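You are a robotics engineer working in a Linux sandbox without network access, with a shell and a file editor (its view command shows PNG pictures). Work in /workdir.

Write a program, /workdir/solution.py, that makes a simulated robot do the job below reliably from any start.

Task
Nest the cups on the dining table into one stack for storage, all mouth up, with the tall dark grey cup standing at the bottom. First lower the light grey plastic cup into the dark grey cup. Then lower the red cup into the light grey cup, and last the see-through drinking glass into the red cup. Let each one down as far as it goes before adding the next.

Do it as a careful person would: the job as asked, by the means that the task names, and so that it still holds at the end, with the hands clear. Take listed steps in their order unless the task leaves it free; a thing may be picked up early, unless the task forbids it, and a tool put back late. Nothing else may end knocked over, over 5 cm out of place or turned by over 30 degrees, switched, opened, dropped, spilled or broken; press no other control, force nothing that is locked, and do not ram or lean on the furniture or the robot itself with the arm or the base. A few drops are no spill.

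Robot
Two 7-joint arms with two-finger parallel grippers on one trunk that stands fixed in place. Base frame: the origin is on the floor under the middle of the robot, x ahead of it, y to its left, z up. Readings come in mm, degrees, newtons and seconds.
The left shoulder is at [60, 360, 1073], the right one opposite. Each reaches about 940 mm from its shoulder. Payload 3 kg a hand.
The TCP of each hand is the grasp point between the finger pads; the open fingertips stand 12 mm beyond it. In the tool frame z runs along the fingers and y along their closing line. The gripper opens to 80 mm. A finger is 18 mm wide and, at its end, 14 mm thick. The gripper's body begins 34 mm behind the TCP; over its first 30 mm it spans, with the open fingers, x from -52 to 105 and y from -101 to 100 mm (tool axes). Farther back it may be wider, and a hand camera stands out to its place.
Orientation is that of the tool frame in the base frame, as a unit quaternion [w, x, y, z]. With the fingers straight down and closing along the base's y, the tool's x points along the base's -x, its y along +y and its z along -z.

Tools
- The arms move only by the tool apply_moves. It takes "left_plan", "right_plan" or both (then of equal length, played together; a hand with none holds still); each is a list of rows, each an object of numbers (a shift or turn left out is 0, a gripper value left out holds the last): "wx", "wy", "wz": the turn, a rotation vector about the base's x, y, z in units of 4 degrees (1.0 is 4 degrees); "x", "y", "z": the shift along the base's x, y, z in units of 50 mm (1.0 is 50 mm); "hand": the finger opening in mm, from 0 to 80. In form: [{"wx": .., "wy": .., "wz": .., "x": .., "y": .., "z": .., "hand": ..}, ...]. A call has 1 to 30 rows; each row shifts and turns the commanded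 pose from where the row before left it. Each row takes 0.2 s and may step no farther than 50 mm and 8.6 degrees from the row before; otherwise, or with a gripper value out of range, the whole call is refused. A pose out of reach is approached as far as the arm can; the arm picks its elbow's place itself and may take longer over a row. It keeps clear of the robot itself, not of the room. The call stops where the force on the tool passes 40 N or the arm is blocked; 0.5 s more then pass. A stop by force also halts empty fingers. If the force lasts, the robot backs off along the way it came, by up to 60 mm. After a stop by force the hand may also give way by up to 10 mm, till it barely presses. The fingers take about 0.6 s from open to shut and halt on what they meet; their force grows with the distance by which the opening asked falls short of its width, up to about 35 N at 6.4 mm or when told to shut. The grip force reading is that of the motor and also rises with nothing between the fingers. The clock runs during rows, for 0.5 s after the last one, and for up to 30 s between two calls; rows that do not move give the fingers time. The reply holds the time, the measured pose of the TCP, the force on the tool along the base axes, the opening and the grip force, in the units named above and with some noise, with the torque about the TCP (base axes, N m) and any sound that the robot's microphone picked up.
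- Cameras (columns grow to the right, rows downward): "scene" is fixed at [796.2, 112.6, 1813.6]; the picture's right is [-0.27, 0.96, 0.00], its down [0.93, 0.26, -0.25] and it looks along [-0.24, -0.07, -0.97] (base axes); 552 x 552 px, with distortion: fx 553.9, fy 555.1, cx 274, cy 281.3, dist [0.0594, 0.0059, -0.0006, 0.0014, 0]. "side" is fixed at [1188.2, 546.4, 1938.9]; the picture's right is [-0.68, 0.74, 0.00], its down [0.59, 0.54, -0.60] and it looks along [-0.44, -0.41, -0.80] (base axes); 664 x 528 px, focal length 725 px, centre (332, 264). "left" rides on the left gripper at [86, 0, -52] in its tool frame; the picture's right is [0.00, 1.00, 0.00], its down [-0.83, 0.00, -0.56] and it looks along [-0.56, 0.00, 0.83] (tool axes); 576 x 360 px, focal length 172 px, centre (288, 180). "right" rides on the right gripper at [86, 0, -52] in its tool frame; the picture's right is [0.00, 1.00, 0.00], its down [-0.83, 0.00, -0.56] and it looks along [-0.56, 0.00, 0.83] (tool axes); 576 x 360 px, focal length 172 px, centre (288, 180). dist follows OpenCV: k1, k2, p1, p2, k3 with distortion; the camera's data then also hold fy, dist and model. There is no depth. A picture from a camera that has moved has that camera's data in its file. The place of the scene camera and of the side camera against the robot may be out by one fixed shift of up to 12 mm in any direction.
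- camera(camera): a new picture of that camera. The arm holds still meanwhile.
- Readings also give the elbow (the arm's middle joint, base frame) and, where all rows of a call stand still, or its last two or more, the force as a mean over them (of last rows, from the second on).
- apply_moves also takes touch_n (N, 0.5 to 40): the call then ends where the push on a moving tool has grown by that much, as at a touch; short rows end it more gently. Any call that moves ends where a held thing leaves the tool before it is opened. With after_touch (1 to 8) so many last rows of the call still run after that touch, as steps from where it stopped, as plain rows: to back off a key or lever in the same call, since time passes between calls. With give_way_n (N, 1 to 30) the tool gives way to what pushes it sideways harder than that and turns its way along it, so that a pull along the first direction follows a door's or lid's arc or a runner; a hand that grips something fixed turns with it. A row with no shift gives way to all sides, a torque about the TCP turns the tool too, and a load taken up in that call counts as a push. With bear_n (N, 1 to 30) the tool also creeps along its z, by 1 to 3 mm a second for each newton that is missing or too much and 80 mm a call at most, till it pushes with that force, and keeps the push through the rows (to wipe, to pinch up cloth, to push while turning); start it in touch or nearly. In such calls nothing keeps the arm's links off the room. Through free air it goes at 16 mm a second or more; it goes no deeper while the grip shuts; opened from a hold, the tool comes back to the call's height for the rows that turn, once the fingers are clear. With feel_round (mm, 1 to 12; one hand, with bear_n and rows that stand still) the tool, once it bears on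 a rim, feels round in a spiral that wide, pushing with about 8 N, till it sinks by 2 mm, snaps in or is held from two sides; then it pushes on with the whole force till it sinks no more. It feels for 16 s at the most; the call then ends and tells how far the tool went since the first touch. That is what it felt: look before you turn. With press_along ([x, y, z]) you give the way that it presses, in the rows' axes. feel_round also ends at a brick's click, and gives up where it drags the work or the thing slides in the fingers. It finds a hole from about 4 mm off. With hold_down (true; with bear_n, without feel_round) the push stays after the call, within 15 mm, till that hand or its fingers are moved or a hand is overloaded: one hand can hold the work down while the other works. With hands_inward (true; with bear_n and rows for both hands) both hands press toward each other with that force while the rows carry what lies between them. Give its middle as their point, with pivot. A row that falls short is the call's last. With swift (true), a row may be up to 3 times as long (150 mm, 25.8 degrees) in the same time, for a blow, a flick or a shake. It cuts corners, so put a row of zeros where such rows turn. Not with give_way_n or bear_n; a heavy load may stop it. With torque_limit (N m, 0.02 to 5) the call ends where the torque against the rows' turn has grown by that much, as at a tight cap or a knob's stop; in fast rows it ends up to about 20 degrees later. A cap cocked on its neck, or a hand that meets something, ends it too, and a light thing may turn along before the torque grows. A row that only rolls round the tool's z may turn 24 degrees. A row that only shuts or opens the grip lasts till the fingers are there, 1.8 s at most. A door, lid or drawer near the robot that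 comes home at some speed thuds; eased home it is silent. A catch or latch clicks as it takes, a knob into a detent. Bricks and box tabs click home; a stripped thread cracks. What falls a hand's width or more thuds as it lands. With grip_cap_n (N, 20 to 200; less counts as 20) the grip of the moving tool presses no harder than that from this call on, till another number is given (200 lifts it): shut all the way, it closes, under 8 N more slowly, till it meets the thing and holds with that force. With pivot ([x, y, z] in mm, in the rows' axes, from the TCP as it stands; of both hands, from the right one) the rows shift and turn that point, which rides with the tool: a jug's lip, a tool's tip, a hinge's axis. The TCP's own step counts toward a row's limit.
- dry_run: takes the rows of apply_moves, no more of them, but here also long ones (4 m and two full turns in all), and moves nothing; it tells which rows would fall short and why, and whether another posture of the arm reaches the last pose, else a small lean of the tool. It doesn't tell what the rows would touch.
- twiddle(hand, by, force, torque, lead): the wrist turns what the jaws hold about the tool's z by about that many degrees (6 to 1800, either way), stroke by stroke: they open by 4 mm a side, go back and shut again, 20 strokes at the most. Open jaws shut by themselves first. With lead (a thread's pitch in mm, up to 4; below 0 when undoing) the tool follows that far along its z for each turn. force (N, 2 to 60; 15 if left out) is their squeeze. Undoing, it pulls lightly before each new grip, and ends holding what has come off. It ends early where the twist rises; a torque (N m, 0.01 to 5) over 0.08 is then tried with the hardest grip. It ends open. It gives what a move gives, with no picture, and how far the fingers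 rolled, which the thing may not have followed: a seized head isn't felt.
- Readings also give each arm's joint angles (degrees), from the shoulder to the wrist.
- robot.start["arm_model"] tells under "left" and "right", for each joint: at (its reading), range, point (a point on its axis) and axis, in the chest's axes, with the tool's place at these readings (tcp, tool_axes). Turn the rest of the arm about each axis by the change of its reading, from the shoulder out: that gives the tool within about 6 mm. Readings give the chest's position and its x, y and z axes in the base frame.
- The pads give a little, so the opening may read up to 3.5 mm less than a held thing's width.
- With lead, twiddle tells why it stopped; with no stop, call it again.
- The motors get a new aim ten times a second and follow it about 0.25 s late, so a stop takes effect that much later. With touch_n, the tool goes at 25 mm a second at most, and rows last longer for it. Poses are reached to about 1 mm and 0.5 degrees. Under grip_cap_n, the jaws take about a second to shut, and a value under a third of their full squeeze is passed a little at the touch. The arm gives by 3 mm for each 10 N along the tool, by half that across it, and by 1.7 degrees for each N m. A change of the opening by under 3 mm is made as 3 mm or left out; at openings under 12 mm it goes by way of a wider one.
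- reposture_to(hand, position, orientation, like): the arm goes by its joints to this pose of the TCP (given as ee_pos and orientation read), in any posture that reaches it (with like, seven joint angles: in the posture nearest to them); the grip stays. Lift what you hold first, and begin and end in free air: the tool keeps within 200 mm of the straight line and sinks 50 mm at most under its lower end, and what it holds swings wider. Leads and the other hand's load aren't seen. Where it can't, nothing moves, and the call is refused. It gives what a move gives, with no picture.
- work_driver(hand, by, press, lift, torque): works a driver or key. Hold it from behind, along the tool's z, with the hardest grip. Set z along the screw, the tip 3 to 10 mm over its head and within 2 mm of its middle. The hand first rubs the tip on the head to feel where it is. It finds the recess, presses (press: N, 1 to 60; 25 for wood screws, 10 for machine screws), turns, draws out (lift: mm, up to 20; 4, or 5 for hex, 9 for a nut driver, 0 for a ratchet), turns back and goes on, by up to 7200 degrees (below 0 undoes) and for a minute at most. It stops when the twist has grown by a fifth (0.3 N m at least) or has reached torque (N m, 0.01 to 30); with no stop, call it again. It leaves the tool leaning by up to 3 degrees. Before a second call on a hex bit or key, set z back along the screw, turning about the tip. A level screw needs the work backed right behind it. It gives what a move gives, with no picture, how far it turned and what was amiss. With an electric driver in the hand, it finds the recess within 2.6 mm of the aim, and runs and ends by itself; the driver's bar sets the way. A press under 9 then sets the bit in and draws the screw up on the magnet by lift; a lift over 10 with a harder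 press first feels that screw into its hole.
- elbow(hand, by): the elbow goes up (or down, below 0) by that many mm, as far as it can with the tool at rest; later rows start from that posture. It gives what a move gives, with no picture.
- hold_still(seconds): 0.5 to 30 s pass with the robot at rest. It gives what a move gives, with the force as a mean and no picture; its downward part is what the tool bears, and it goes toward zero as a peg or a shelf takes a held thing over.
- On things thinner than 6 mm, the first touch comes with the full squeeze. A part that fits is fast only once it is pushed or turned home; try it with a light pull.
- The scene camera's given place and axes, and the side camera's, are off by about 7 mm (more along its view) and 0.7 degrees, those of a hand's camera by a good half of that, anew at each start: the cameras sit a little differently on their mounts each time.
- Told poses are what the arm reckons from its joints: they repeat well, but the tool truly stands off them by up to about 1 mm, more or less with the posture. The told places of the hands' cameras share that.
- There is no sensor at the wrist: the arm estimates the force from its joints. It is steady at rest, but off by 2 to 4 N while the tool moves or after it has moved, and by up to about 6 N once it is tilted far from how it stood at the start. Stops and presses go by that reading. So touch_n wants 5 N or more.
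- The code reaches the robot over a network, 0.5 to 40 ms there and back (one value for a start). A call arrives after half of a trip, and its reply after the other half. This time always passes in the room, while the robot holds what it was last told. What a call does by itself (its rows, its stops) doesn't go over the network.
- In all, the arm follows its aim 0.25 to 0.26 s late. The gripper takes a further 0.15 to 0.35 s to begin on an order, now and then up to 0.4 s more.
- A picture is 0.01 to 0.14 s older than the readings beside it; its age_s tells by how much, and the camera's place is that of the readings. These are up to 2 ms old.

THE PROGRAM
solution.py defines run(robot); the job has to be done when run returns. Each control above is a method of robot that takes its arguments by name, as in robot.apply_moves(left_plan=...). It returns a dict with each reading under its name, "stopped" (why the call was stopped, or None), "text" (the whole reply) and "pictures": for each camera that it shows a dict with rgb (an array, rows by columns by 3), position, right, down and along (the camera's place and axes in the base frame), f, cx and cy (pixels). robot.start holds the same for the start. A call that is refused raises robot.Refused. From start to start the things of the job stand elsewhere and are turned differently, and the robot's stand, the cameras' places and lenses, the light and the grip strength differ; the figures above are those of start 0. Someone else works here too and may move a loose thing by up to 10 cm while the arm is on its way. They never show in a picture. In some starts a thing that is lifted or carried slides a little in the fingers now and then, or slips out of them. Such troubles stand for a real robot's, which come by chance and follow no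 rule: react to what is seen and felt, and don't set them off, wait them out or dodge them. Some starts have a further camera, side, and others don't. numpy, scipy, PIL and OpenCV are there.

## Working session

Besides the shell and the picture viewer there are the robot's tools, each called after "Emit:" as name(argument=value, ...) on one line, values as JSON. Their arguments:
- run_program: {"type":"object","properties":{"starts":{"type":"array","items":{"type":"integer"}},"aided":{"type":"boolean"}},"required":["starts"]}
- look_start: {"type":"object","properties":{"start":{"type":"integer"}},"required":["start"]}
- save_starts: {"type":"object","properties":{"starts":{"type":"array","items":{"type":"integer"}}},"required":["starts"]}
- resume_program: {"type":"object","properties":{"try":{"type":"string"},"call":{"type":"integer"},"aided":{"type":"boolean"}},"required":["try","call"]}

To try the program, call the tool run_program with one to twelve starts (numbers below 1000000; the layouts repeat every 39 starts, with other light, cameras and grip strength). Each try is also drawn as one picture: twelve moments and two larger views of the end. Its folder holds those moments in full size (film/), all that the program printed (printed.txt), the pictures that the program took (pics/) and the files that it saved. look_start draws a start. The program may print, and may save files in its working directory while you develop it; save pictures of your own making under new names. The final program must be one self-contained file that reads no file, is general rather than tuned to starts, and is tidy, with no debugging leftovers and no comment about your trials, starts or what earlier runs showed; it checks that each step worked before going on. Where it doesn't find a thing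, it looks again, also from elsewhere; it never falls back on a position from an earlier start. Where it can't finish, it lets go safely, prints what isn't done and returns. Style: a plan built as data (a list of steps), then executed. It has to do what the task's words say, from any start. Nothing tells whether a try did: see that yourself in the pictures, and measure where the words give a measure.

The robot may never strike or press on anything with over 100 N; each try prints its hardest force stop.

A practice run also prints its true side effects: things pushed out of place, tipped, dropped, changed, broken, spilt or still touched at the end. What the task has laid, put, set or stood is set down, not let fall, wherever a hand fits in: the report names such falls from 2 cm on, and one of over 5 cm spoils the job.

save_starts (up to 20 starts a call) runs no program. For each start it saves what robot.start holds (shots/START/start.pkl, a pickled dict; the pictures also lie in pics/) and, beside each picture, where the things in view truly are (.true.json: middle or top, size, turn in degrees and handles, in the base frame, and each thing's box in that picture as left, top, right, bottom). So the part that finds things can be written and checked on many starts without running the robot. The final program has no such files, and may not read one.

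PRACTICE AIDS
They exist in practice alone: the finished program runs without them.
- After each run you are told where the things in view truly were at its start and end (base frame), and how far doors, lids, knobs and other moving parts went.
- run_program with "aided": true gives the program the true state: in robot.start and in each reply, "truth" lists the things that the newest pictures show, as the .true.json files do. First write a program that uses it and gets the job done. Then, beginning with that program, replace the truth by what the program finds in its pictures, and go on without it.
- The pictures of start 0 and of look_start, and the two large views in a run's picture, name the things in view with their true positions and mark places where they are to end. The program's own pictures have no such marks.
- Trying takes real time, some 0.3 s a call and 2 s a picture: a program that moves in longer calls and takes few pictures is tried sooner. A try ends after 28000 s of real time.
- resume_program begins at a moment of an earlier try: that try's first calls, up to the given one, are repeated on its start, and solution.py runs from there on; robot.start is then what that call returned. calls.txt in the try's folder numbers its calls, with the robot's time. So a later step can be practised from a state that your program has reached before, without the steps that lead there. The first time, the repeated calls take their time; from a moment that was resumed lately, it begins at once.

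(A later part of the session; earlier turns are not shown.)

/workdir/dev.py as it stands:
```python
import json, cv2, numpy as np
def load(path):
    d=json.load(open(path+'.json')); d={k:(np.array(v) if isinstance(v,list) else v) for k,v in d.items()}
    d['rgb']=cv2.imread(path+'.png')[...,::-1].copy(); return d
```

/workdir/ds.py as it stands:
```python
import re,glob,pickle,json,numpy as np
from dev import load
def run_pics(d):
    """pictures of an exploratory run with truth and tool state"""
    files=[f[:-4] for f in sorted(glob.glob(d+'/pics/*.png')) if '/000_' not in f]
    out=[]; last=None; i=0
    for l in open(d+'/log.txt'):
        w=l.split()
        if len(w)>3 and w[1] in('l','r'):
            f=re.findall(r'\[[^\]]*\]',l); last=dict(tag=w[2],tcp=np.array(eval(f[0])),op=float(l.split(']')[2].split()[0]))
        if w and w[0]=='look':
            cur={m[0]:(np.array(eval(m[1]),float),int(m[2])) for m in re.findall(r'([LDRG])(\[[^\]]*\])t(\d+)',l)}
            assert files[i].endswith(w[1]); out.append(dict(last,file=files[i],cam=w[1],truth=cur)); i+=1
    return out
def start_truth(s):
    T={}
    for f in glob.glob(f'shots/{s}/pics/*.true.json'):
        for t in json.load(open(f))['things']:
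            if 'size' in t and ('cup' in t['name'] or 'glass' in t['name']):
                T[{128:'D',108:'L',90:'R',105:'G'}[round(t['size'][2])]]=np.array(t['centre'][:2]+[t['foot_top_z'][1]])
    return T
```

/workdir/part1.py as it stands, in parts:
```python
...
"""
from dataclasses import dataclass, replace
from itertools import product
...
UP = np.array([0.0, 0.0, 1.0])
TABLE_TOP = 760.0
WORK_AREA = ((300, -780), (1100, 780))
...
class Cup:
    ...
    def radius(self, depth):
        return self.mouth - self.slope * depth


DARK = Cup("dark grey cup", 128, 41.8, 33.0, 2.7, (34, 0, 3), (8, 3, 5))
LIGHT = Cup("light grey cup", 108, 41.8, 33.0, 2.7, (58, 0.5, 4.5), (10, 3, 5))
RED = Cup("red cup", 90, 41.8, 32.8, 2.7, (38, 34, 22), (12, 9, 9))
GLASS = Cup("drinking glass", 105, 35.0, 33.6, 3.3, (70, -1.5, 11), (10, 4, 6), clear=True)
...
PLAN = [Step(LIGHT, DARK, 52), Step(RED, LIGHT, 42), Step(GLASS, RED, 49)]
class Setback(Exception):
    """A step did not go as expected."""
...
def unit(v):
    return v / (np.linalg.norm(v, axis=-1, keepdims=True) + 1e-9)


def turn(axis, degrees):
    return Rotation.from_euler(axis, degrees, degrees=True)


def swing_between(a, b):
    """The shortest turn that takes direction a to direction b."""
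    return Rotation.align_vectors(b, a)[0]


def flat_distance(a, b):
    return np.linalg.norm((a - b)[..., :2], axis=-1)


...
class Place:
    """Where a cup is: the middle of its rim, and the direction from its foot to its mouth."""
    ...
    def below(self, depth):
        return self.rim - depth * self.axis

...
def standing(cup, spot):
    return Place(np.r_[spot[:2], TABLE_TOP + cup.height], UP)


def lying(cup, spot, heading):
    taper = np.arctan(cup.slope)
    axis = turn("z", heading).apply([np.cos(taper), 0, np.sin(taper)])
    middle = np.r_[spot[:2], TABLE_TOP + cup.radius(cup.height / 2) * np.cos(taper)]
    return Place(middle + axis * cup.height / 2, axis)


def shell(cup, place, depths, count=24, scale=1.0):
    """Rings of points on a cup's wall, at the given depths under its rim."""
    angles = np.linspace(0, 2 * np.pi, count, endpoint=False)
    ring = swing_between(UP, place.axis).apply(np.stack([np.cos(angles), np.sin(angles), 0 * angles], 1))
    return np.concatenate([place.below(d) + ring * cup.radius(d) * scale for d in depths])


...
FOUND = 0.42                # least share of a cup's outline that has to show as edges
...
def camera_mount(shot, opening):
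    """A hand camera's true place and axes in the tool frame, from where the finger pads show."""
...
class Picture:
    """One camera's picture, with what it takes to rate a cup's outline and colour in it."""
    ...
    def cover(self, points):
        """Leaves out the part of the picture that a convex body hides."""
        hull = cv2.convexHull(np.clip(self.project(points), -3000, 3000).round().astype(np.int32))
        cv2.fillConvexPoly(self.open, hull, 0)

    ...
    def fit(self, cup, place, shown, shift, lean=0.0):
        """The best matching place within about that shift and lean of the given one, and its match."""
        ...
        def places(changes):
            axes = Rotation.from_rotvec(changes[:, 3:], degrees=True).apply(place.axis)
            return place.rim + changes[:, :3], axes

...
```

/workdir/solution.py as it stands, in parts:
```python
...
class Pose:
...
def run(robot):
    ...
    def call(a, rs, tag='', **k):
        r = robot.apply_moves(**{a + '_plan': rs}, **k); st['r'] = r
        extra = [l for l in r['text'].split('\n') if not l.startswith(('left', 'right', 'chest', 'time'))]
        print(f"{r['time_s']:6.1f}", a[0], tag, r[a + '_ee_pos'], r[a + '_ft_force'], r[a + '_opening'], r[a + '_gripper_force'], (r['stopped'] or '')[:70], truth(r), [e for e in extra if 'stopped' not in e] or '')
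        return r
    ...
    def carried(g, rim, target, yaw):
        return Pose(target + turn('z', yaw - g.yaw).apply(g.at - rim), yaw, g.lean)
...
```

```bash
cd /workdir && cat > part2.py <<'EOF'


def best_supported(sightings):
    """Picks a place for each cup from (cup, picture, score, place) sightings, best agreed on first."""
    rated = []
    for cup, picture, score, place in sightings:
        votes = {}
        for other, voter, weight, there in sightings:
            if other == cup and np.linalg.norm(there.rim - place.rim) < 35 and there.axis @ place.axis > 0.9:
                votes[voter] = max(votes.get(voter, 0), weight - 0.3)
        rated.append((sum(votes.values()), score * (1 + picture.exact), cup, place))
    found = {}
    for support, _, cup, place in sorted(rated, key=lambda entry: entry[:2], reverse=True):
        taken = any(np.linalg.norm(place.rim - other.rim) < 38 for _, other in found.values())
        if cup not in found and not taken:
            found[cup] = support, place
    return found


# ---------------------------------------------------------------- moving

DOWN = Rotation.from_quat([0, 1, 0, 0])         # the tool with its fingers down, closing along y
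PAD_MIDDLE = np.array([0.0, 0.0, 3.0])
LONGEST_STRETCH = 718                           # from the shoulder to the wrist
TOUCH = 6
# Places for the left hand to look from, as x, y, z and yaw; the first one is out of the way.
LOOKOUTS = [(420, 530, 1180, -20), (600, 230, 1150, 0), (420, 200, 1170, -10), (650, 480, 1130, -40)]


@dataclass(frozen=True)
class Pose:
    """A tool pose. The angles are yaw, roll and pitch from DOWN; the yaw counts whole turns of the wrist."""
    at: np.ndarray
    angles: np.ndarray

    @classmethod
    def of(cls, at, rotation, near_yaw):
        angles = (rotation * DOWN.inv()).as_euler("ZXY", degrees=True)
        angles[0] = near_yaw + (angles[0] - near_yaw + 180) % 360 - 180
        return cls(at, angles)

    @cached_property
    def rotation(self):
        return turn("ZXY", self.angles) * DOWN

    def shifted(self, by):
        return Pose(self.at + by, self.angles)

    def raised_to(self, z):
        return self.shifted(max(0, z - self.at[2]) * UP)

    def turned(self, degrees):
        return Pose(self.at, self.angles + (degrees, 0, 0))

    def to_base(self, held):
        return Place(self.at + self.rotation.apply(held.rim), self.rotation.apply(held.axis))

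    def to_tool(self, place):
        back = self.rotation.inv()
        return Place(back.apply(place.rim - self.at), back.apply(place.axis))

    def aimed(self, held, place):
        """The nearest pose at which a cup that is held so in the tool frame is at the place."""
        rotation = swing_between(self.rotation.apply(held.axis), place.axis) * self.rotation
        return Pose.of(place.rim - rotation.apply(held.rim), rotation, self.angles[0])


@dataclass(frozen=True)
class Grip:
    """A hold near a cup's rim: a pinch on the wall at one side (1 or -1), or right across the cup (0)."""
    cup: Cup
    side: int
    pitch: float

    @property
    def opening(self):
        return 32 if self.side else 80

    @property
    def bite(self):
        """How far under the rim the pads can sit before the rim meets the fingers' roots or the palm."""
        sin, cos = np.sin(np.radians(abs(self.pitch))), np.cos(np.radians(self.pitch))
        return min(22 * cos - 10 * sin, (33 - self.cup.mouth * sin) / cos)

    @cached_property
    def held(self):
        """The cup's place in the tool frame."""
        pads = np.array([0, self.side * (self.cup.radius(self.bite) - self.cup.wall / 2), -self.bite])
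        pose = Pose(pads, np.array([0, -self.side * np.degrees(np.arctan(self.cup.slope)), -self.pitch]))
        return pose.to_tool(Place(np.zeros(3), UP)).shifted(PAD_MIDDLE)

    def fits(self, opening):
        width = self.cup.wall + 2 if self.side else 2 * self.cup.mouth - 1
        return -3.5 < opening - width < 6


def grips(cup):
    sides = (0,) if 2 * cup.mouth < 75 else (1, -1)
    choices = (Grip(cup, side, pitch) for side in sides for pitch in (-52, -45, -38, -30, -20, -10, 0, 10, 20, 30, 42))
    return [grip for grip in choices if grip.bite > 5]


def finger_boxes(opening):
    """Pads and fingers as (low corner, high corner) in the tool frame."""
    half = opening / 2
    boxes = np.array([((-10, half, -8), (10, half + 15, 12)), ((-11, half, -34), (11, half + 27, -8))])
    return np.concatenate([boxes, np.sort(boxes * (1, -1, 1), axis=1)])


BODY_BOXES = np.array([((-35, -102, -110), (35, 102, -34)),
                       ((-55, -55, -290), (55, 55, -50)),
                       ((35, -30, -110), (108, 30, -34))])


def corners(boxes):
    return np.array([list(product(*box.T)) for box in boxes])


def rows_through(poses, pace):
    """Rows for apply_moves that lead through the poses, in steps of pace mm and a fifth as many degrees."""
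    rows = []
    for start, end in zip(poses, poses[1:]):
        shift, spin = end.at - start.at, end.angles - start.angles
        count = int(max(np.linalg.norm(shift), 5 * abs(spin).sum()) / pace) + 1
        turns = turn("ZXY", start.angles + np.linspace(0, 1, count + 1)[:, None] * spin)
        for step in (turns[1:] * turns[:-1].inv()).as_rotvec(degrees=True):
            rows.append(dict(zip(("x", "y", "z", "wx", "wy", "wz"), np.r_[shift / count / 50, step / 4].tolist())))
    return rows


class Arm:
    """One arm with its hand and camera. grip and held tell how it holds a cup, and are None otherwise."""

    def __init__(self, robot, side):
        self.robot, self.side = robot, side
        self.mirror = 1 if side == "left" else -1
        self.shoulder = np.array(robot.start["chest position"]) + (60, 360 * self.mirror, 0)
        self.readings = robot.start
        self.mount = camera_mount(robot.start["pictures"][side], self.read("opening"))
        self.grip = self.held = None

    def read(self, name):
        return self.readings[f"{self.side}_{name}"]

    def middle_yaw(self, point):
        """The yaw at which the last joint is in the middle of its range."""
        x, y, _ = point - self.shoulder
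        return np.degrees(np.arctan2(y, x)) - 45 * self.mirror

    @property
    def pose(self):
        at = np.array(self.read("ee_pos"))
        return Pose.of(at, Rotation.from_quat(np.roll(self.read("orientation"), -1)), self.middle_yaw(at))

    def lookout(self, index):
        x, y, z, yaw = LOOKOUTS[index]
        return Pose(np.array([x, y * self.mirror, z], float), np.array([yaw * self.mirror, 0.0, 0.0]))

    def wrist(self, pose):
        along = pose.rotation.apply(UP)
        flange = pose.at - 207 * along
        back = self.shoulder - flange
        return flange + 88 * unit(back - (back @ along) * along)

    def strain(self, pose):
        """How awkward a pose is for this arm; infinite where it is out of reach."""
        stretch = np.linalg.norm(self.wrist(pose) - self.shoulder)
        twist = abs(pose.angles[0] - self.middle_yaw(pose.at))
        if not 260 < stretch < LONGEST_STRETCH or twist > 147:
            return np.inf
        return max(0, stretch - 650) ** 2 / 500 + twist / 150

    def clearance(self, pose, opening, obstacles):
        """The least gap from the hand and the forearm to the table and to the given points."""
        boxes = np.concatenate([finger_boxes(opening), BODY_BOXES])
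        local = pose.rotation.inv().apply(obstacles - pose.at)[:, None]
        hand = np.linalg.norm(local - np.clip(local, boxes[:, 0], boxes[:, 1]), axis=2).min()
        lowest = pose.at[2] + pose.rotation.apply(corners(boxes).reshape(-1, 3))[:, 2].min()
        wrist = self.wrist(pose)
        forearm = wrist + np.linspace(-0.1, 0.4, 6)[:, None] * (self.shoulder - wrist)
        arm = min(np.linalg.norm(obstacles[:, None] - forearm, axis=2).min(), wrist[2] - TABLE_TOP) - 70
        return min(hand, lowest - TABLE_TOP, arm)

    def route(self, start, goal, height):
        """Up to the height, across and down. A large turn is made nearer to the shoulder."""
        rise, over = start.raised_to(height), goal.raised_to(height)
        if flat_distance(start.at, goal.at) < 20 and abs(goal.angles - start.angles).max() < 10:
            return [goal]
        if abs(goal.angles - start.angles).max() < 30:
            return [rise, over, goal]
        out = [(pose.at - self.shoulder) * (1, 1, 0) for pose in (rise, over)]
        pulls = [unit(v) * min(0, 620 - np.linalg.norm(v)) for v in out]
        return [rise, rise.shifted(pulls[0]), over.shifted(pulls[1]), over, goal]

    def reaches(self, poses):
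        rows = rows_through([self.pose, *poses], 250)
        return "fall short" not in self.robot.dry_run(**{f"{self.side}_plan": rows[:30]})["text"]

    def play(self, rows, **options):
        """Runs the rows and tells whether a touch ended them."""
        for first in range(0, len(rows), 30):
            self.readings = self.robot.apply_moves(**{f"{self.side}_plan": rows[first:first + 30]}, **options)
            stopped = self.readings["stopped"]
            if self.grip and not self.grip.fits(self.read("opening")):
                cup, self.grip, self.held = self.grip.cup, None, None
                raise Setback(f"the {cup.name} is no longer between the fingers")
            if stopped and "as much as was asked" in stopped:
                return True
            if stopped:
                raise Setback(stopped)
        return False

    def move(self, *poses, pace=40):
        """A move through free air that has to arrive."""
        self.play(rows_through([self.pose, *poses], pace))
        if np.linalg.norm(self.pose.at - poses[-1].at) > 2:
            self.play(rows_through([self.pose, poses[-1]], 10))
        if np.linalg.norm(self.pose.at - poses[-1].at) > 6:
            raise Setback(f"the {self.side} arm fell short of its aim")

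    def feel(self, goal, pace):
        """A guarded move; tells whether something was touched on the way."""
        return self.play(rows_through([self.pose, goal], pace), touch_n=TOUCH)

    def set_fingers(self, opening):
        self.grip = self.held = None
        if abs(self.read("opening") - opening) > 3:
            self.play([{"hand": opening}], grip_cap_n=200)

    def picture(self):
        pose, shot = self.pose, self.robot.camera(camera=self.side)["pictures"][self.side]
        picture = Picture(shot, pose.at + pose.rotation.apply(self.mount[0]), pose.rotation.apply(self.mount[1]))
        for box in corners(finger_boxes(self.read("opening"))):
            picture.cover(pose.at + pose.rotation.apply(box))
        return picture

    def look(self):
        """Takes a picture; a held cup is measured anew in it and then left out of it."""
        picture = self.picture()
        if self.grip:
            cup, last = self.grip.cup, self.pose.to_base(self.held)
            fits = [picture.fit(cup, last.shifted(-slide * UP), cup.height, (2.5, 2.5, 4), 2.5)
                    for slide in (0, 9, 18, 27, -9)]
            place, match = max(fits, key=lambda fit: fit[1] - 0.001 * np.linalg.norm(fit[0].rim - last.rim))
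            if match > FOUND:
                self.held = self.pose.to_tool(place)
            picture.cover(shell(cup, self.pose.to_base(self.held), (0, cup.height), scale=1.03))
        return picture


@dataclass(frozen=True)
class Transfer:
    """How a cup gets from where it is to a goal: the arm, its grip, and its poses at both ends."""
    arm: Arm
    grip: Grip
    take: Pose
    put: Pose
    goal: Place


# ---------------------------------------------------------------- the job

class Job:
    def __init__(self, robot):
        self.robot = robot
        self.arms = [Arm(robot, "left"), Arm(robot, "right")]
        self.places = {}            # where the loose cups and the stack's top cup were last seen
        self.spots = []             # where a cup has stood on the table, so that there is room for one
        self.surveys = 0

    # ---- knowing where things are

    def shown(self, cup, place):
        """How much of a cup's height is outside the stack."""
        nested = place.tilt < 20 and place.rim[2] > TABLE_TOP + cup.height + 20
        return next((step.proud for step in PLAN if nested and step.cup == cup), cup.height)

    def obstacles(self, but):
        rings = [shell(cup, place, np.arange(0, cup.height if place.tilt > 20 else place.rim[2] - TABLE_TOP, 15))
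                 for cup, place in self.places.items() if cup != but]
        return np.concatenate(rings)

    def travel_height(self, carried=None):
        """The TCP's height at which the hand, and the cup that it carries, pass over everything."""
        tops = [place.rim[2] + 45 * (place.tilt > 20) for cup, place in self.places.items() if cup != carried]
        return max(tops, default=TABLE_TOP + DARK.height) + (carried.height + 20 if carried else 80)

    def survey(self, steps):
        """Finds the cups that these steps need, looking from one lookout after another."""
        step, sightings = steps[0], []
        postures = {s.cup: [standing(s.cup, np.zeros(2))] for s in steps}
        base = self.places[step.into].rim[2] if step is not PLAN[0] else TABLE_TOP + step.into.height
        postures[step.into] = [Place(base * UP, UP)]
        postures[step.cup].append(Place((base + step.proud) * UP, UP))

        def search(cup, choices):
            for picture in pictures:
                for score, place in picture.search(cup, choices, WORK_AREA, self.shown(cup, choices[0])):
                    sightings.append((cup, picture, score, place))

        for _ in LOOKOUTS:
            if self.surveys:
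                for arm in self.arms:
                    self.travel(arm, arm.lookout(self.surveys % len(LOOKOUTS)))
            self.surveys += 1
            fixed = [name for name in self.robot.start["pictures"] if name not in ("left", "right")]
            pictures = [arm.picture() for arm in self.arms]
            pictures += [Picture(self.robot.camera(camera=name)["pictures"][name]) for name in fixed]
            for cup, choices in postures.items():
                for posture in choices:
                    search(cup, [posture])
            for cup in postures:
                if best_supported(sightings).get(cup, (0,))[0] < 0.7:
                    search(cup, [lying(cup, np.zeros(2), heading) for heading in range(0, 360, 15)])
            found = {cup: place for cup, (support, place) in best_supported(sightings).items() if support > 0.4}
            if step.cup in found and self.shown(step.cup, found[step.cup]) == step.proud:
                found[step.into] = found[step.cup].shifted(-step.proud * UP)
            if len(found) == len(postures):
                break
        self.places.update(found)
        self.spots += [place.rim for place in found.values() if place.tilt < 20]
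        for cup in (step.cup, step.into):
            if cup not in found:
                raise Setback(f"the {cup.name} is nowhere to be seen")

    def follow(self, cup, picture, least=FOUND):
        """Finds a cup again near where it was; tells how far from there it is, or None if it does not show."""
        last = self.places[cup]
        shown = self.shown(cup, last)
        postures = [Place(last.rim[2] * UP, UP)]
        if last.tilt > 20:
            postures = [lying(cup, np.zeros(2), heading) for heading in range(0, 360, 15)]
        area = last.rim[:2] + np.array([[-140], [140]])
        others = [place.rim for other, place in self.places.items() if other != cup]
        sightings = [(score, place) for score, place in picture.search(cup, postures, area, shown)
                     if all(np.linalg.norm(place.rim - rim) > 38 for rim in others)]
        score, place = max(sightings, key=lambda sighting: sighting[0], default=(0, None))
        if score < least:
            return None
        if np.linalg.norm(place.rim - picture.eye) < 160:
            place, _ = picture.fit(cup, place, shown, (2, 2, 3), 1.5)
        self.places[cup] = place
        return np.linalg.norm(place.rim - last.rim)

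    def insist(self, cup, picture):
        moved = self.follow(cup, picture)
        if moved is None:
            raise Setback(f"the {cup.name} does not show where it was")
        return moved

    def seat_of(self, step):
        return Place(self.places[step.into].rim + step.proud * UP, UP)

    def free_spots(self, cup):
        others = [place.below(depth) for other, place in self.places.items() if other != cup for depth in (0, 80)]
        spots = [spot for spot in self.spots if all(flat_distance(spot, point) > 95 for point in others)]
        return [standing(cup, spot) for spot in reversed(spots)]

    # ---- planning

    def choose(self, cup, goals):
        """The easiest way to take a cup to one of the goals, or None."""
        obstacles, options = self.obstacles(cup), []

        def poses_at(place, arm, grip):
            heading = np.degrees(np.arctan2(place.axis[1], place.axis[0]))
            middle = arm.middle_yaw(place.rim)
            for yaw in heading + 15 * (np.arange(-10, 11) + round((middle - heading) / 15)):
                pose = Pose(place.rim, np.array([yaw, 0, 0])).aimed(grip.held, place)
                cost = max(arm.strain(pose), arm.strain(pose.raised_to(self.travel_height(cup))))
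                if cost < np.inf and (gap := arm.clearance(pose, grip.opening, obstacles)) > 5:
                    yield cost + max(0, 35 - gap) ** 2 / 120, pose

        for arm, grip in product(self.arms, grips(cup)):
            takes = sorted(poses_at(self.places[cup], arm, grip), key=lambda entry: entry[0])[:4]
            puts = [(cost, pose, goal) for goal in goals if takes for cost, pose in poses_at(goal, arm, grip)]
            for take_cost, take in takes if puts else ():
                cost, put, goal = min(((cost + abs(put.angles[0] - take.angles[0]) / 200, put, goal)
                                       for cost, put, goal in puts), key=lambda entry: entry[0])
                cost += take_cost + max(grip.pitch / 4, -grip.pitch / 10)
                options.append((cost, Transfer(arm, grip, take, put, goal)))
        for _, way in sorted(options, key=lambda entry: entry[0])[:25]:
            arm, height = way.arm, self.travel_height(cup)
            self.park(*(other for other in self.arms if other is not arm))
            if arm.reaches(arm.route(arm.pose, way.take, self.travel_height()) + arm.route(way.take, way.put, height)):
                return way
        return None

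    # ---- acting

    def travel(self, arm, goal, pace=40):
        arm.move(*arm.route(arm.pose, goal, self.travel_height(arm.grip and arm.grip.cup)), pace=pace)

    def park(self, *arms):
        for arm in arms:
            if np.linalg.norm(arm.pose.at - arm.lookout(0).at) > 20:
                self.travel(arm, arm.lookout(0))

    def approach(self, way):
        """Brings the open fingers to just before the rim in stages, with a look at each.

        Tells whether the cup stayed near enough to where the way was planned for.
        """
        arm, grip, cup = way.arm, way.grip, way.grip.cup
        planned, gaps = self.places[cup], [35, 35, 6]
        arm.set_fingers(grip.opening)
        for look in range(10):
            place = self.places[cup]
            pose = way.take.aimed(grip.held, place.shifted((grip.bite + 13 + gaps[0]) * place.axis))
            self.travel(arm, pose if look else pose.raised_to(self.travel_height()), 25 if look else 40)
            picture = arm.look()
            moved = self.insist(cup, picture)
            if not look:
                for other in set(self.places) - {cup}:
                    self.follow(other, picture, FOUND + 0.15)
            if np.linalg.norm(self.places[cup].rim - planned.rim) > 15:
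                return False
            if moved < 3 or not look:
                gaps.pop(0)
            if not gaps:
                return True
        return False

    def take(self, cup, step=None):
        """Grips a cup so that it can go into the stack or, failing that or without a step, to a free spot."""
        for _ in range(6):
            direct = step and self.places[cup].tilt < 20 and self.choose(cup, [self.seat_of(step)])
            way = direct or self.choose(cup, self.free_spots(cup)[:4])
            if not way:
                raise Setback(f"no arm can get hold of the {cup.name}")
            if self.approach(way):
                break
        else:
            raise Setback(f"the {cup.name} does not stay in place")
        arm, place = way.arm, self.places[cup]
        if arm.feel(way.take.aimed(way.grip.held, place), 10):
            raise Setback(f"the fingers met something on their way to the {cup.name}")
        arm.set_fingers(0)
        if not way.grip.fits(arm.read("opening")):
            arm.set_fingers(way.grip.opening)
            raise Setback(f"the fingers did not close on the {cup.name}")
        arm.grip, arm.held = way.grip, arm.pose.to_tool(place)
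        if place.tilt < 20 and self.shown(cup, place) == cup.height:
            self.spots.append(place.rim)
        return way

    def lift(self, arm):
        cup = arm.grip.cup
        arm.move(arm.pose.raised_to(self.travel_height(cup)), pace=25)
        arm.look()
        if (arm.held.rim - PAD_MIDDLE) @ arm.held.axis < -3:
            raise Setback(f"the {cup.name} has slid to the fingertips")

    def line_up(self, way, step):
        """Brings the held cup's foot to just over the middle of the stack's mouth, with a look at each stage."""
        arm, gaps = way.arm, [30, 10]
        for _ in range(10):
            goal = Place(self.places[step.into].rim + (step.cup.height + gaps[0]) * UP, UP)
            self.travel(arm, way.put.aimed(arm.held, goal), 25)
            self.insist(step.into, arm.look())
            place = arm.pose.to_base(arm.held)
            miss = flat_distance(place.below(step.cup.height), self.places[step.into].rim)
            if miss < 3 and place.tilt < 3:
                gaps.pop(0)
            if not gaps:
                return
        raise Setback(f"the {step.cup.name} does not line up with the {step.into.name}")

    def let_down(self, arm, goal):
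        """Lowers the held cup until it is borne, and tells how far above the goal that is."""
        def above(height):
            return arm.pose.aimed(arm.held, goal.shifted(height * UP))

        if above(18).at[2] > arm.pose.at[2] - 5 or not arm.feel(above(18), 10):
            if not arm.feel(above(-15), 2):
                raise Setback(f"nothing bears the {arm.grip.cup.name}")
        arm.look()
        return arm.pose.to_base(arm.held).rim[2] - goal.rim[2]

    def seat(self, arm, step):
        """Lets the cup down as far as it goes; where it binds early, it is eased up and turned a little."""
        seat = self.seat_of(step)
        for twist in (18, 9, 9, None):
            excess = self.let_down(arm, seat)
            if excess > 25:
                raise Setback(f"the {step.cup.name} caught on the {step.into.name}")
            if excess < 4.5 or twist is None:
                break
            eased = seat.shifted((excess + 14) * UP)
            arm.move(arm.pose.aimed(arm.held, eased), pace=5)
            inward = np.sign(arm.middle_yaw(seat.rim) - arm.pose.angles[0])
            arm.move(arm.pose.turned(twist * inward).aimed(arm.held, eased), pace=20)
        unloaded = arm.read("ft_force")[2]
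        for _ in range(8):
            arm.play([{"z": -2 / 50}, {}, {}])
            if arm.read("ft_force")[2] - unloaded > 8:
                break
        arm.play([{"z": 3 / 50}])

    def let_go(self, arm):
        """Opens the fingers and draws them out along the cup."""
        grip, place = arm.grip, arm.pose.to_base(arm.held)
        self.places[grip.cup] = place
        arm.set_fingers(grip.opening)
        arm.move(arm.pose.shifted((grip.bite + 48) * UP), pace=15)
        self.insist(grip.cup, arm.look())

    def set_down(self, arm, put, goal):
        self.travel(arm, put.aimed(arm.held, goal.shifted(40 * UP)), 25)
        arm.look()
        self.let_down(arm, goal)
        self.let_go(arm)

    def free_hands(self):
        """After a setback: stands a held cup on a free spot and raises the hands."""
        for arm in self.arms:
            if arm.grip:
                here = arm.pose
                spots = sorted(self.free_spots(arm.grip.cup), key=lambda spot: flat_distance(spot.rim, here.at))
                spots = [spot for spot in spots if arm.strain(here.aimed(arm.held, spot)) < np.inf]
                self.set_down(arm, here, spots[0] if spots else standing(arm.grip.cup, here.at))
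            arm.move(arm.pose.raised_to(self.travel_height()), pace=20)

    def nest(self, step):
        """One attempt at a step."""
        if self.places[step.into].tilt > 20:
            way = self.take(step.into)
            self.lift(way.arm)
            self.set_down(way.arm, way.put, way.goal)
        for _ in range(3):
            way = self.take(step.cup, step)
            if way.goal.rim[2] > TABLE_TOP + step.cup.height + 20:
                break
            self.lift(way.arm)
            self.set_down(way.arm, way.put, way.goal)
        else:
            raise Setback(f"no arm can bring the {step.cup.name} to the stack")
        if self.shown(step.cup, self.places[step.cup]) == step.cup.height:
            self.lift(way.arm)
            self.line_up(way, step)
        self.seat(way.arm, step)
        self.let_go(way.arm)
        place, seat = self.places[step.cup], self.seat_of(step)
        if flat_distance(place.rim, seat.rim) > 15 or place.rim[2] > seat.rim[2] + 14 or place.tilt > 8:
            raise Setback(f"the {step.cup.name} does not sit down in the {step.into.name}")
        del self.places[step.into]

    def execute(self, plan):
        """Works through the plan and returns the steps that could not be done."""
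        for index, step in enumerate(plan):
            for attempt in range(ATTEMPTS):
                try:
                    if attempt:
                        self.free_hands()
                    if attempt or step.cup not in self.places:
                        self.survey(plan[index:])
                    self.nest(step)
                    print(f"The {step.cup.name} is in the {step.into.name}.")
                    break
                except (Setback, self.robot.Refused) as setback:
                    print(f"Setback: {setback}.")
            else:
                return plan[index:]
        return []


ATTEMPTS = 6


def run(robot):
    job = Job(robot)
    undone = job.execute(PLAN)
    try:
        job.free_hands()
        job.park(*job.arms)
    except (Setback, robot.Refused) as setback:
        print(f"The hands could not be cleared away: {setback}.")
    for step in undone:
        print(f"Not done: the {step.cup.name} is not in the {step.into.name}.")
EOF
sed -i 's/^from dataclasses import dataclass, replace/from dataclasses import dataclass\nfrom functools import cached_property/' part1.py
cat > devlog.py <<'EOF'


# ======== DEV ONLY
import builtins, time, traceback
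_log = None
def _L(*a):
    builtins.print(*a, file=_log, flush=True)
def _fmt(v):
    if isinstance(v, Place): return f"P{v.rim.round(1).tolist()}t{v.tilt:.1f}" + (f"h{np.degrees(np.arctan2(v.axis[1], v.axis[0])):.0f}" if v.tilt > 3 else "")
    if isinstance(v, Pose): return f"@{v.at.round().tolist()}{v.angles.round().tolist()}"
    if isinstance(v, Transfer): return f"{v.arm.side} side{v.grip.side} pitch{v.grip.pitch} {_fmt(v.take)} -> {_fmt(v.put)} stretch {np.linalg.norm(v.arm.wrist(v.take)-v.arm.shoulder):.0f}"
    return str(v)
def _truth(r):
    s = ''
    for t in r.get('truth', []):
        if 'size' in t and ('cup' in t['name'] or 'glass' in t['name']):
            h = round(max(t['size'])); k = {128: 'D', 108: 'L', 90: 'R', 105: 'G'}.get(h, '?')
            s += f" {k}{[int(v) for v in np.array(t['centre']) + UP * h / 2]}t{t['tilt']}"
    return s
class _Proxy:
    def __init__(s, robot): s.r = robot; s.start = robot.start; s.Refused = robot.Refused; s.n = 0; s.last = ''
    def apply_moves(s, **k):
        s.n += 1
        r = s.r.apply_moves(**k); a = 'left' if 'left_plan' in k else 'right'
        extra = [l for l in r['text'].split('\n') if not l.startswith(('left', 'right', 'chest', 'time')) and 'stopped' not in l]
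        st = traceback.extract_stack(); tag = '/'.join(f.name for f in st if f.name not in ('play','apply_moves','run','_run','execute','nest','w') and 'solution' in f.filename)
        _L(f"{s.n:3d} {r['time_s']:6.1f}", a[0], tag, r[a + '_ee_pos'], r[a + '_ft_force'], r[a + '_opening'], (r['stopped'] or '')[-45:], extra or '')
        return r
    def camera(s, **k):
        s.n += 1; r = s.r.camera(**k); t = _truth(r); _L(f"{s.n:3d}    look", k['camera'], t); return r
    def dry_run(s, **k):
        s.n += 1; r = s.r.dry_run(**k); _L(f"{s.n:3d}    dry", len(list(k.values())[0]), r['text'][:260].replace('\n', ' ')); return r
    def __getattr__(s, name):
        def f(**k):
            s.n += 1; r = getattr(s.r, name)(**k); _L(f"{s.n:3d}   ", name, k, r['stopped']); return r
        return f
def _wrap(cls, name, after):
    f = getattr(cls, name)
    def w(self, *a, **k):
        t = time.process_time(); out = f(self, *a, **k); after(self, out, time.process_time() - t, *a); return out
    setattr(cls, name, w)
_wrap(Job, 'follow', lambda s, o, t, cup, *a: _L('         follow', cup.name, None if o is None else round(o, 1), _fmt(s.places[cup])))
_wrap(Job, 'choose', lambda s, o, t, *a: _L('         choose', _fmt(o), f'{t:.1f}s'))
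_wrap(Job, 'survey', lambda s, o, t, *a: _L('         survey', {c.name[0:4]: _fmt(p) for c, p in s.places.items()}, f'{t:.1f}s'))
_wrap(Job, 'let_down', lambda s, o, t, *a: _L('         excess', round(o, 1)))
_wrap(Arm, 'look', lambda s, o, t: s.grip and _L('         held', _fmt(s.pose.to_base(s.held)), 'bite', round((s.held.rim - PAD_MIDDLE) @ s.held.axis, 1)))
_wrap(Picture, 'search', lambda s, o, t, cup, postures, area, *a: area is not WORK_AREA and _L('           sc', [round(float(x[0]), 2) for x in o]))
def print(*a):
    _L('>>>', *a)
    if not a[0].startswith('The ') or 'could' in a[0]: builtins.print(*a)
_run = run
def run(robot):
    global _log
    _log = open('log.txt', 'w')
    try: _run(_Proxy(robot))
    except Exception: _L(traceback.format_exc()); raise
EOF
cat > build.sh <<'EOF'
#!/bin/sh
cat part1.py part2.py > final.py
if [ "$1" = final ]; then cp final.py solution.py; else cat final.py devlog.py > solution.py; fi
EOF
chmod +x build.sh && ./build.sh && cat > t7.py <<'EOF'
import pickle, sys, time
import numpy as np
from final import *
from ds import start_truth
class Fake:
    class Refused(Exception): pass
    def __init__(s,k): s.start=pickle.load(open(f'shots/{k}/start.pkl','rb'))
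    def camera(s,camera): return s.start
    def dry_run(s,**k): s.rows=len(list(k.values())[0]); return {'text':'ok'}
if __name__=='__main__':
  for k in map(int,sys.argv[1:]):
    r=Fake(k); j=Job(r); j.park=lambda *a:None
    t=time.process_time(); j.survey(PLAN); T=start_truth(k)
    print(k,[round(float(np.linalg.norm(j.places[c].rim-T[n])),1) for c,n in zip((DARK,LIGHT,RED,GLASS),'DLRG')],round(time.process_time()-t,1))
    for s in PLAN:
        t=time.process_time(); w=j.choose(s.cup,[j.seat_of(s)])
        print('   ',w and (w.arm.side,w.grip.side,w.grip.pitch,w.take.angles.round().tolist(),w.put.angles.round().tolist(),round(w.arm.clearance(w.take,w.grip.opening,j.obstacles(s.cup))),round(np.linalg.norm(w.arm.wrist(w.take)-w.arm.shoulder)),r.rows),round(time.process_time()-t,1))
        j.places[s.cup]=j.seat_of(s); del j.places[s.into]
EOF
export OMP_NUM_THREADS=1 OPENBLAS_NUM_THREADS=1; python3 t7.py 0 3 21 24 35
```

```text
0 [2.6, 5.4, 2.9, 8.0] 6.7
    ('left', -1, 0, [-170.0, 5.0, -0.0], [-75.0, 5.0, 0.0], 34, 621, 14) 0.5
    ('left', -1, 0, [-61.0, 6.0, 0.0], [-75.0, 6.0, 0.0], 56, 625, 10) 0.3
    ('right', 0, -38, [168.0, -0.0, 38.0], [135.0, 0.0, 38.0], 42, 640, 15) 0.1
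3 [3.1, 2.3, 2.1, 4.9] 6.0
    ('left', 1, 0, [-58.0, -5.0, 0.0], [-60.0, -5.0, 0.0], 34, 604, 9) 0.5
    ('left', 1, 0, [-49.0, -6.0, -0.0], [-60.0, -6.0, -0.0], 56, 614, 9) 0.3
    ('right', 0, -30, [164.0, -0.0, 30.0], [135.0, 0.0, 30.0], 78, 632, 13) 0.2
21 [4.0, 5.0, 4.7, 1.8] 5.6
    ('right', -1, -10, [76.0, 5.0, 10.0], [60.0, 5.0, 10.0], 28, 418, 9) 0.3
    ('right', -1, 0, [49.0, 6.0, -0.0], [45.0, 6.0, 0.0], 43, 514, 9) 0.3
    ('right', 0, 0, [28.0, -0.0, -0.0], [45.0, 0.0, 0.0], 74, 384, 7) 0.2
24 [1.5, 6.5, 2.4, 5.1] 6.2
    ('left', 1, 0, [-68.0, -5.0, -0.0], [-60.0, -5.0, 0.0], 53, 595, 9) 0.5
    ('left', 1, 0, [-52.0, -6.0, -0.0], [-60.0, -6.0, -0.0], 56, 598, 10) 0.3
    ('right', 0, -52, [190.0, -0.0, 52.0], [135.0, 0.0, 52.0], 86, 681, 17) 0.1
35 [1.0, 1.7, 3.1, 6.3] 6.0
    ('left', -1, 0, [-76.0, 5.0, -0.0], [-75.0, 5.0, 0.0], 49, 602, 9) 0.5
    ('left', -1, 0, [-61.0, 6.0, -0.0], [-75.0, 6.0, 0.0], 56, 548, 10) 0.3
    ('right', 0, -45, [184.0, 0.0, 45.0], [135.0, 0.0, 45.0], 83, 668, 15) 0.1
```

Emit:
run_program(starts=[3,24,21,2], aided=true)

```text
start 3: the program ran to its end; ended at 153 s after 115 calls; force stops 0; side effects: jelly glass is still touched; beaker is still touched; picture: runs/006_start3/film.png
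truly, at the start (base frame, mm): plastic cup middle [654.0, 67.0, 814.0], turned 120.0 degrees; tall plastic cup middle [515.0, 132.0, 824.0], turned -46.0 degrees; plastic cup middle [711.0, 221.0, 805.0], turned -65.0 degrees; drinking glass middle [778.0, -31.0, 813.0], turned -117.0 degrees; bottle cap middle [415.0, 183.0, 767.0], turned 135.0 degrees; lid middle [699.0, 405.0, 816.0], turned 135.0 degrees; door key middle [816.0, 91.0, 762.0], turned 145.0 degrees; screwdriver middle [848.0, 123.0, 771.0], turned -97.0 degrees; modelling clay tub middle [699.0, 405.0, 789.0], turned 135.0 degrees
truly, at the end (base frame, mm): plastic cup middle [507.0, 142.0, 884.0], turned 109.0 degrees; tall plastic cup middle [506.0, 142.0, 824.0], turned -40.0 degrees; plastic cup middle [508.0, 142.0, 936.0], turned -71.0 degrees; drinking glass middle [658.0, 73.0, 824.0], turned -120.0 degrees; screwdriver middle [848.0, 123.0, 771.0], turned -97.0 degrees; door key middle [816.0, 91.0, 762.0], turned 145.0 degrees; bottle cap middle [415.0, 183.0, 767.0], turned 135.0 degrees; lid middle [699.0, 405.0, 816.0], turned 135.0 degrees; modelling clay tub middle [699.0, 405.0, 789.0], turned 135.0 degrees; charging cable middle [614.0, 434.0, 740.0]; keyboard delete key middle [1066.0, 19.0, 777.0], slid to -0.0 (shut 0.0, open 2.0); keyboard zero key middle [1064.0, -39.0, 777.0], slid to -0.0 (shut 0.0, open 2.0); keyboard nine key middle [1068.0, -60.0, 777.0], slid to -0.0 (shut 0.0, open 2.0)
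truly, parts that move: keyboard delete key slides from 0 (shut) to 2 (open) mm: -0 at the start, -0 to -0 on the way, -0 at the end; keyboard zero key slides from 0 (shut) to 2 (open) mm: -0 at the start, -0 to -0 on the way, -0 at the end; keyboard nine key slides from 0 (shut) to 2 (open) mm: -0 at the start, -0 to -0 on the way, -0 at the end; keyboard p key slides from 0 (shut) to 2 (open) mm: -0 at the start, -0 to -0 on the way, -0 at the end; keyboard enter key slides from 0 (shut) to 2 (open) mm: -0 at the start, -0 to -0 on the way, -0 at the end; keyboard eight key slides from 0 (shut) to 2 (open) mm: -0 at the start, -0 to -0 on the way, -0 at the end; keyboard o key slides from 0 (shut) to 2 (open) mm: -0 at the start, -0 to -0 on the way, -0 at the end; keyboard shift key slides from 0 (shut) to 2 (open) mm: -0 at the start, -0 to -0 on the way, -0 at the end
Setback: the red cup does not show where it was.
Setback: stopped in row 12 (right hand): the arm was blocked (hand on something outside); the commanded pose is now the measured one.
Setback: stopped in row 12 (right hand): the arm was blocked (hand on something outside); the commanded pose is now the measured one.
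Setback: stopped in row 12 (right hand): the arm was blocked (hand on something outside); the commanded pose is now the measured one.
Setback: stopped in row 13 (right hand): the arm was blocked (hand on something outside); the commanded pose is now the measured one.
Setback: stopped in row 12 (right hand): the arm was blocked (hand on something outside); the commanded pose is now the measured one.
The hands could not be cleared away: stopped in row 13 (right hand): the arm was blocked (hand on something outside); the commanded pose is now the measured one.
Not done: the drinking glass is not in the red cup.

start 24: the program ran to its end; ended at 129 s after 95 calls; force stops 0; side effects: jelly glass is still touched; beaker is still touched; picture: runs/006_start24/film.png
truly, at the start (base frame, mm): plastic cup middle [649.0, 123.0, 814.0], turned 57.0 degrees; tall plastic cup middle [486.0, 161.0, 824.0], turned 135.0 degrees; plastic cup middle [697.0, 330.0, 805.0], turned 17.0 degrees; drinking glass middle [919.0, -175.0, 813.0], turned 55.0 degrees; bottle cap middle [379.0, 219.0, 767.0], turned 135.0 degrees; lid middle [664.0, 440.0, 816.0], turned 135.0 degrees; door key middle [781.0, 127.0, 762.0], turned 145.0 degrees; screwdriver middle [813.0, 158.0, 771.0], turned -97.0 degrees
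truly, at the end (base frame, mm): plastic cup middle [485.0, 156.0, 886.0], turned 70.0 degrees; tall plastic cup middle [485.0, 155.0, 825.0], turned 137.0 degrees; plastic cup middle [485.0, 158.0, 937.0], turned -6.0 degrees; drinking glass middle [652.0, 136.0, 880.0], turned 7.0 degrees; screwdriver middle [813.0, 158.0, 771.0], turned -97.0 degrees; door key middle [781.0, 127.0, 762.0], turned 145.0 degrees; bottle cap middle [379.0, 219.0, 767.0], turned 135.0 degrees; lid middle [664.0, 440.0, 816.0], turned 135.0 degrees; modelling clay tub middle [664.0, 440.0, 789.0], turned 135.0 degrees; charging cable middle [579.0, 470.0, 740.0]; keyboard delete key middle [1030.0, 54.0, 777.0], slid to -0.0 (shut 0.0, open 2.0); keyboard zero key middle [1029.0, -3.0, 777.0], slid to -0.0 (shut 0.0, open 2.0); keyboard nine key middle [1032.0, -24.0, 777.0], slid to -0.0 (shut 0.0, open 2.0); keyboard enter key middle [1061.0, 59.0, 777.0], slid to -0.0 (shut 0.0, open 2.0); keyboard p key middle [1048.0, 7.0, 777.0], slid to -0.0 (shut 0.0, open 2.0)
truly, parts that move: keyboard delete key slides from 0 (shut) to 2 (open) mm: -0 at the start, -0 to -0 on the way, -0 at the end; keyboard zero key slides from 0 (shut) to 2 (open) mm: -0 at the start, -0 to -0 on the way, -0 at the end; keyboard nine key slides from 0 (shut) to 2 (open) mm: -0 at the start, -0 to -0 on the way, -0 at the end; keyboard enter key slides from 0 (shut) to 2 (open) mm: -0 at the start, -0 to -0 on the way, -0 at the end; keyboard p key slides from 0 (shut) to 2 (open) mm: -0 at the start, -0 to -0 on the way, -0 at the end; keyboard eight key slides from 0 (shut) to 2 (open) mm: -0 at the start, -0 to -0 on the way, -0 at the end; keyboard three key slides from 0 (shut) to 2 (open) mm: -0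 at the start, -0 to -0 on the way, -0 at the end; keyboard two key slides from 0 (shut) to 2 (open) mm: -0 at the start, -0 to -0 on the way, -0 at the end
Setback: the red cup does not show where it was.
Setback: stopped in row 17 (right hand): the arm was blocked (forearm on something outside); the commanded pose is now the measured one.
Setback: stopped in row 2 (right hand): the arm was blocked (forearm on something outside); the commanded pose is now the measured one.
Setback: stopped in row 2 (right hand): the arm was blocked (forearm on something outside); the commanded pose is now the measured one.
Setback: stopped in row 2 (right hand): the arm was blocked (forearm on something outside); the commanded pose is now the measured one.
Setback: stopped in row 2 (right hand): the arm was blocked (forearm on something outside); the commanded pose is now the measured one.
The hands could not be cleared away: stopped in row 2 (right hand): the arm was blocked (forearm on something outside); the commanded pose is now the measured one.
Not done: the drinking glass is not in the red cup.

start 21: the program ran to its end; ended at 508 s after 347 calls; force stops 0; side effects: none; picture: runs/006_start21/film.png
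truly, at the start (base frame, mm): plastic cup middle [494.0, -442.0, 814.0], turned 179.0 degrees; tall plastic cup middle [456.0, -319.0, 824.0], turned -121.0 degrees; plastic cup middle [610.0, -361.0, 805.0], turned 150.0 degrees; drinking glass middle [493.0, -542.0, 813.0], turned 28.0 degrees; bottle cap middle [373.0, -164.0, 767.0], turned 90.0 degrees
truly, at the end (base frame, mm): plastic cup middle [458.0, -320.0, 885.0], turned 89.0 degrees; tall plastic cup middle [458.0, -320.0, 824.0], turned -122.0 degrees; plastic cup middle [458.0, -320.0, 937.0], turned -50.0 degrees; drinking glass middle [422.0, -433.0, 813.0], turned -2.0 degrees
truly, parts that move: keyboard delete key slides from 0 (shut) to 2 (open) mm: -0 at the start, -0 to -0 on the way, -0 at the end; keyboard zero key slides from 0 (shut) to 2 (open) mm: -0 at the start, -0 to -0 on the way, -0 at the end; keyboard nine key slides from 0 (shut) to 2 (open) mm: -0 at the start, -0 to -0 on the way, -0 at the end; keyboard enter key slides from 0 (shut) to 2 (open) mm: -0 at the start, -0 to -0 on the way, -0 at the end; keyboard p key slides from 0 (shut) to 2 (open) mm: -0 at the start, -0 to -0 on the way, -0 at the end; keyboard eight key slides from 0 (shut) to 2 (open) mm: -0 at the start, -0 to -0 on the way, -0 at the end; keyboard o key slides from 0 (shut) to 2 (open) mm: -0 at the start, -0 to -0 on the way, -0 at the end; keyboard seven key slides from 0 (shut) to 2 (open) mm: -0 at the start, -0 to -0 on the way, -0 at the end
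Setback: the dark grey cup does not show where it was.
Setback: the light grey cup does not show where it was.
Setback: the light grey cup does not show where it was.
Setback: the red cup does not show where it was.
Setback: the red cup does not show where it was.
Setback: the red cup does not show where it was.
Setback: the red cup does not show where it was.
Setback: the red cup does not show where it was.
Setback: the red cup does not show where it was.
Not done: the drinking glass is not in the red cup.

start 2: the program ran to its end; ended at 160 s after 114 calls; force stops 1, the hardest at 63 N; side effects: cup dark tipped; blue cap was pushed out of place; cup dark was pushed out of place; beaker was dropped, not set down; picture: runs/006_start2/film.png
truly, at the start (base frame, mm): plastic cup middle [709.0, 79.0, 814.0], turned 53.0 degrees; tall plastic cup middle [592.0, 126.0, 824.0], turned 135.0 degrees; plastic cup middle [803.0, 216.0, 805.0], turned 123.0 degrees; drinking glass middle [899.0, -113.0, 813.0], turned 102.0 degrees; lid middle [770.0, 405.0, 816.0], turned 135.0 degrees; modelling clay tub middle [770.0, 405.0, 789.0], turned 135.0 degrees; bottle cap middle [485.0, 183.0, 767.0], turned 135.0 degrees; charging cable middle [685.0, 434.0, 740.0]
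truly, at the end (base frame, mm): plastic cup middle [309.0, 11.0, 39.0], turned 51.0 degrees; tall plastic cup middle [358.0, -30.0, 37.0], turned -129.0 degrees; plastic cup middle [503.0, 531.0, 37.0], turned -179.0 degrees; drinking glass middle [706.0, 84.0, 813.0], turned 73.0 degrees
truly, parts that move: keyboard delete key slides from 0 (shut) to 2 (open) mm: -0 at the start, -0 to -0 on the way, -0 at the end; keyboard enter key slides from 0 (shut) to 2 (open) mm: -0 at the start, -0 to -0 on the way, -0 at the end; keyboard zero key slides from 0 (shut) to 2 (open) mm: -0 at the start, -0 to -0 on the way, -0 at the end; keyboard p key slides from 0 (shut) to 2 (open) mm: -0 at the start, -0 to -0 on the way, -0 at the end; keyboard eight key slides from 0 (shut) to 2 (open) mm: -0 at the start, -0 to -0 on the way, -0 at the end; keyboard nine key slides from 0 (shut) to 2 (open) mm: -0 at the start, -0 to -0 on the way, -0 at the end; keyboard seven key slides from 0 (shut) to 2 (open) mm: -0 at the start, -0 to -0 on the way, -0 at the end; keyboard six key slides from 0 (shut) to 2 (open) mm: -0 at the start, -0 to -0 on the way, -0 at the end
Setback: the red cup does not show where it was.
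Setback: stopped in row 15 (right hand): the force on the tool passed its limit at 63 N (the readings are from after the stop); the commanded pose is now the measured one.
Setback: the left arm fell short of its aim.
Setback: the left arm fell short of its aim.
Setback: the left arm fell short of its aim.
Setback: the left arm fell short of its aim.
Not done: the drinking glass is not in the red cup.
```

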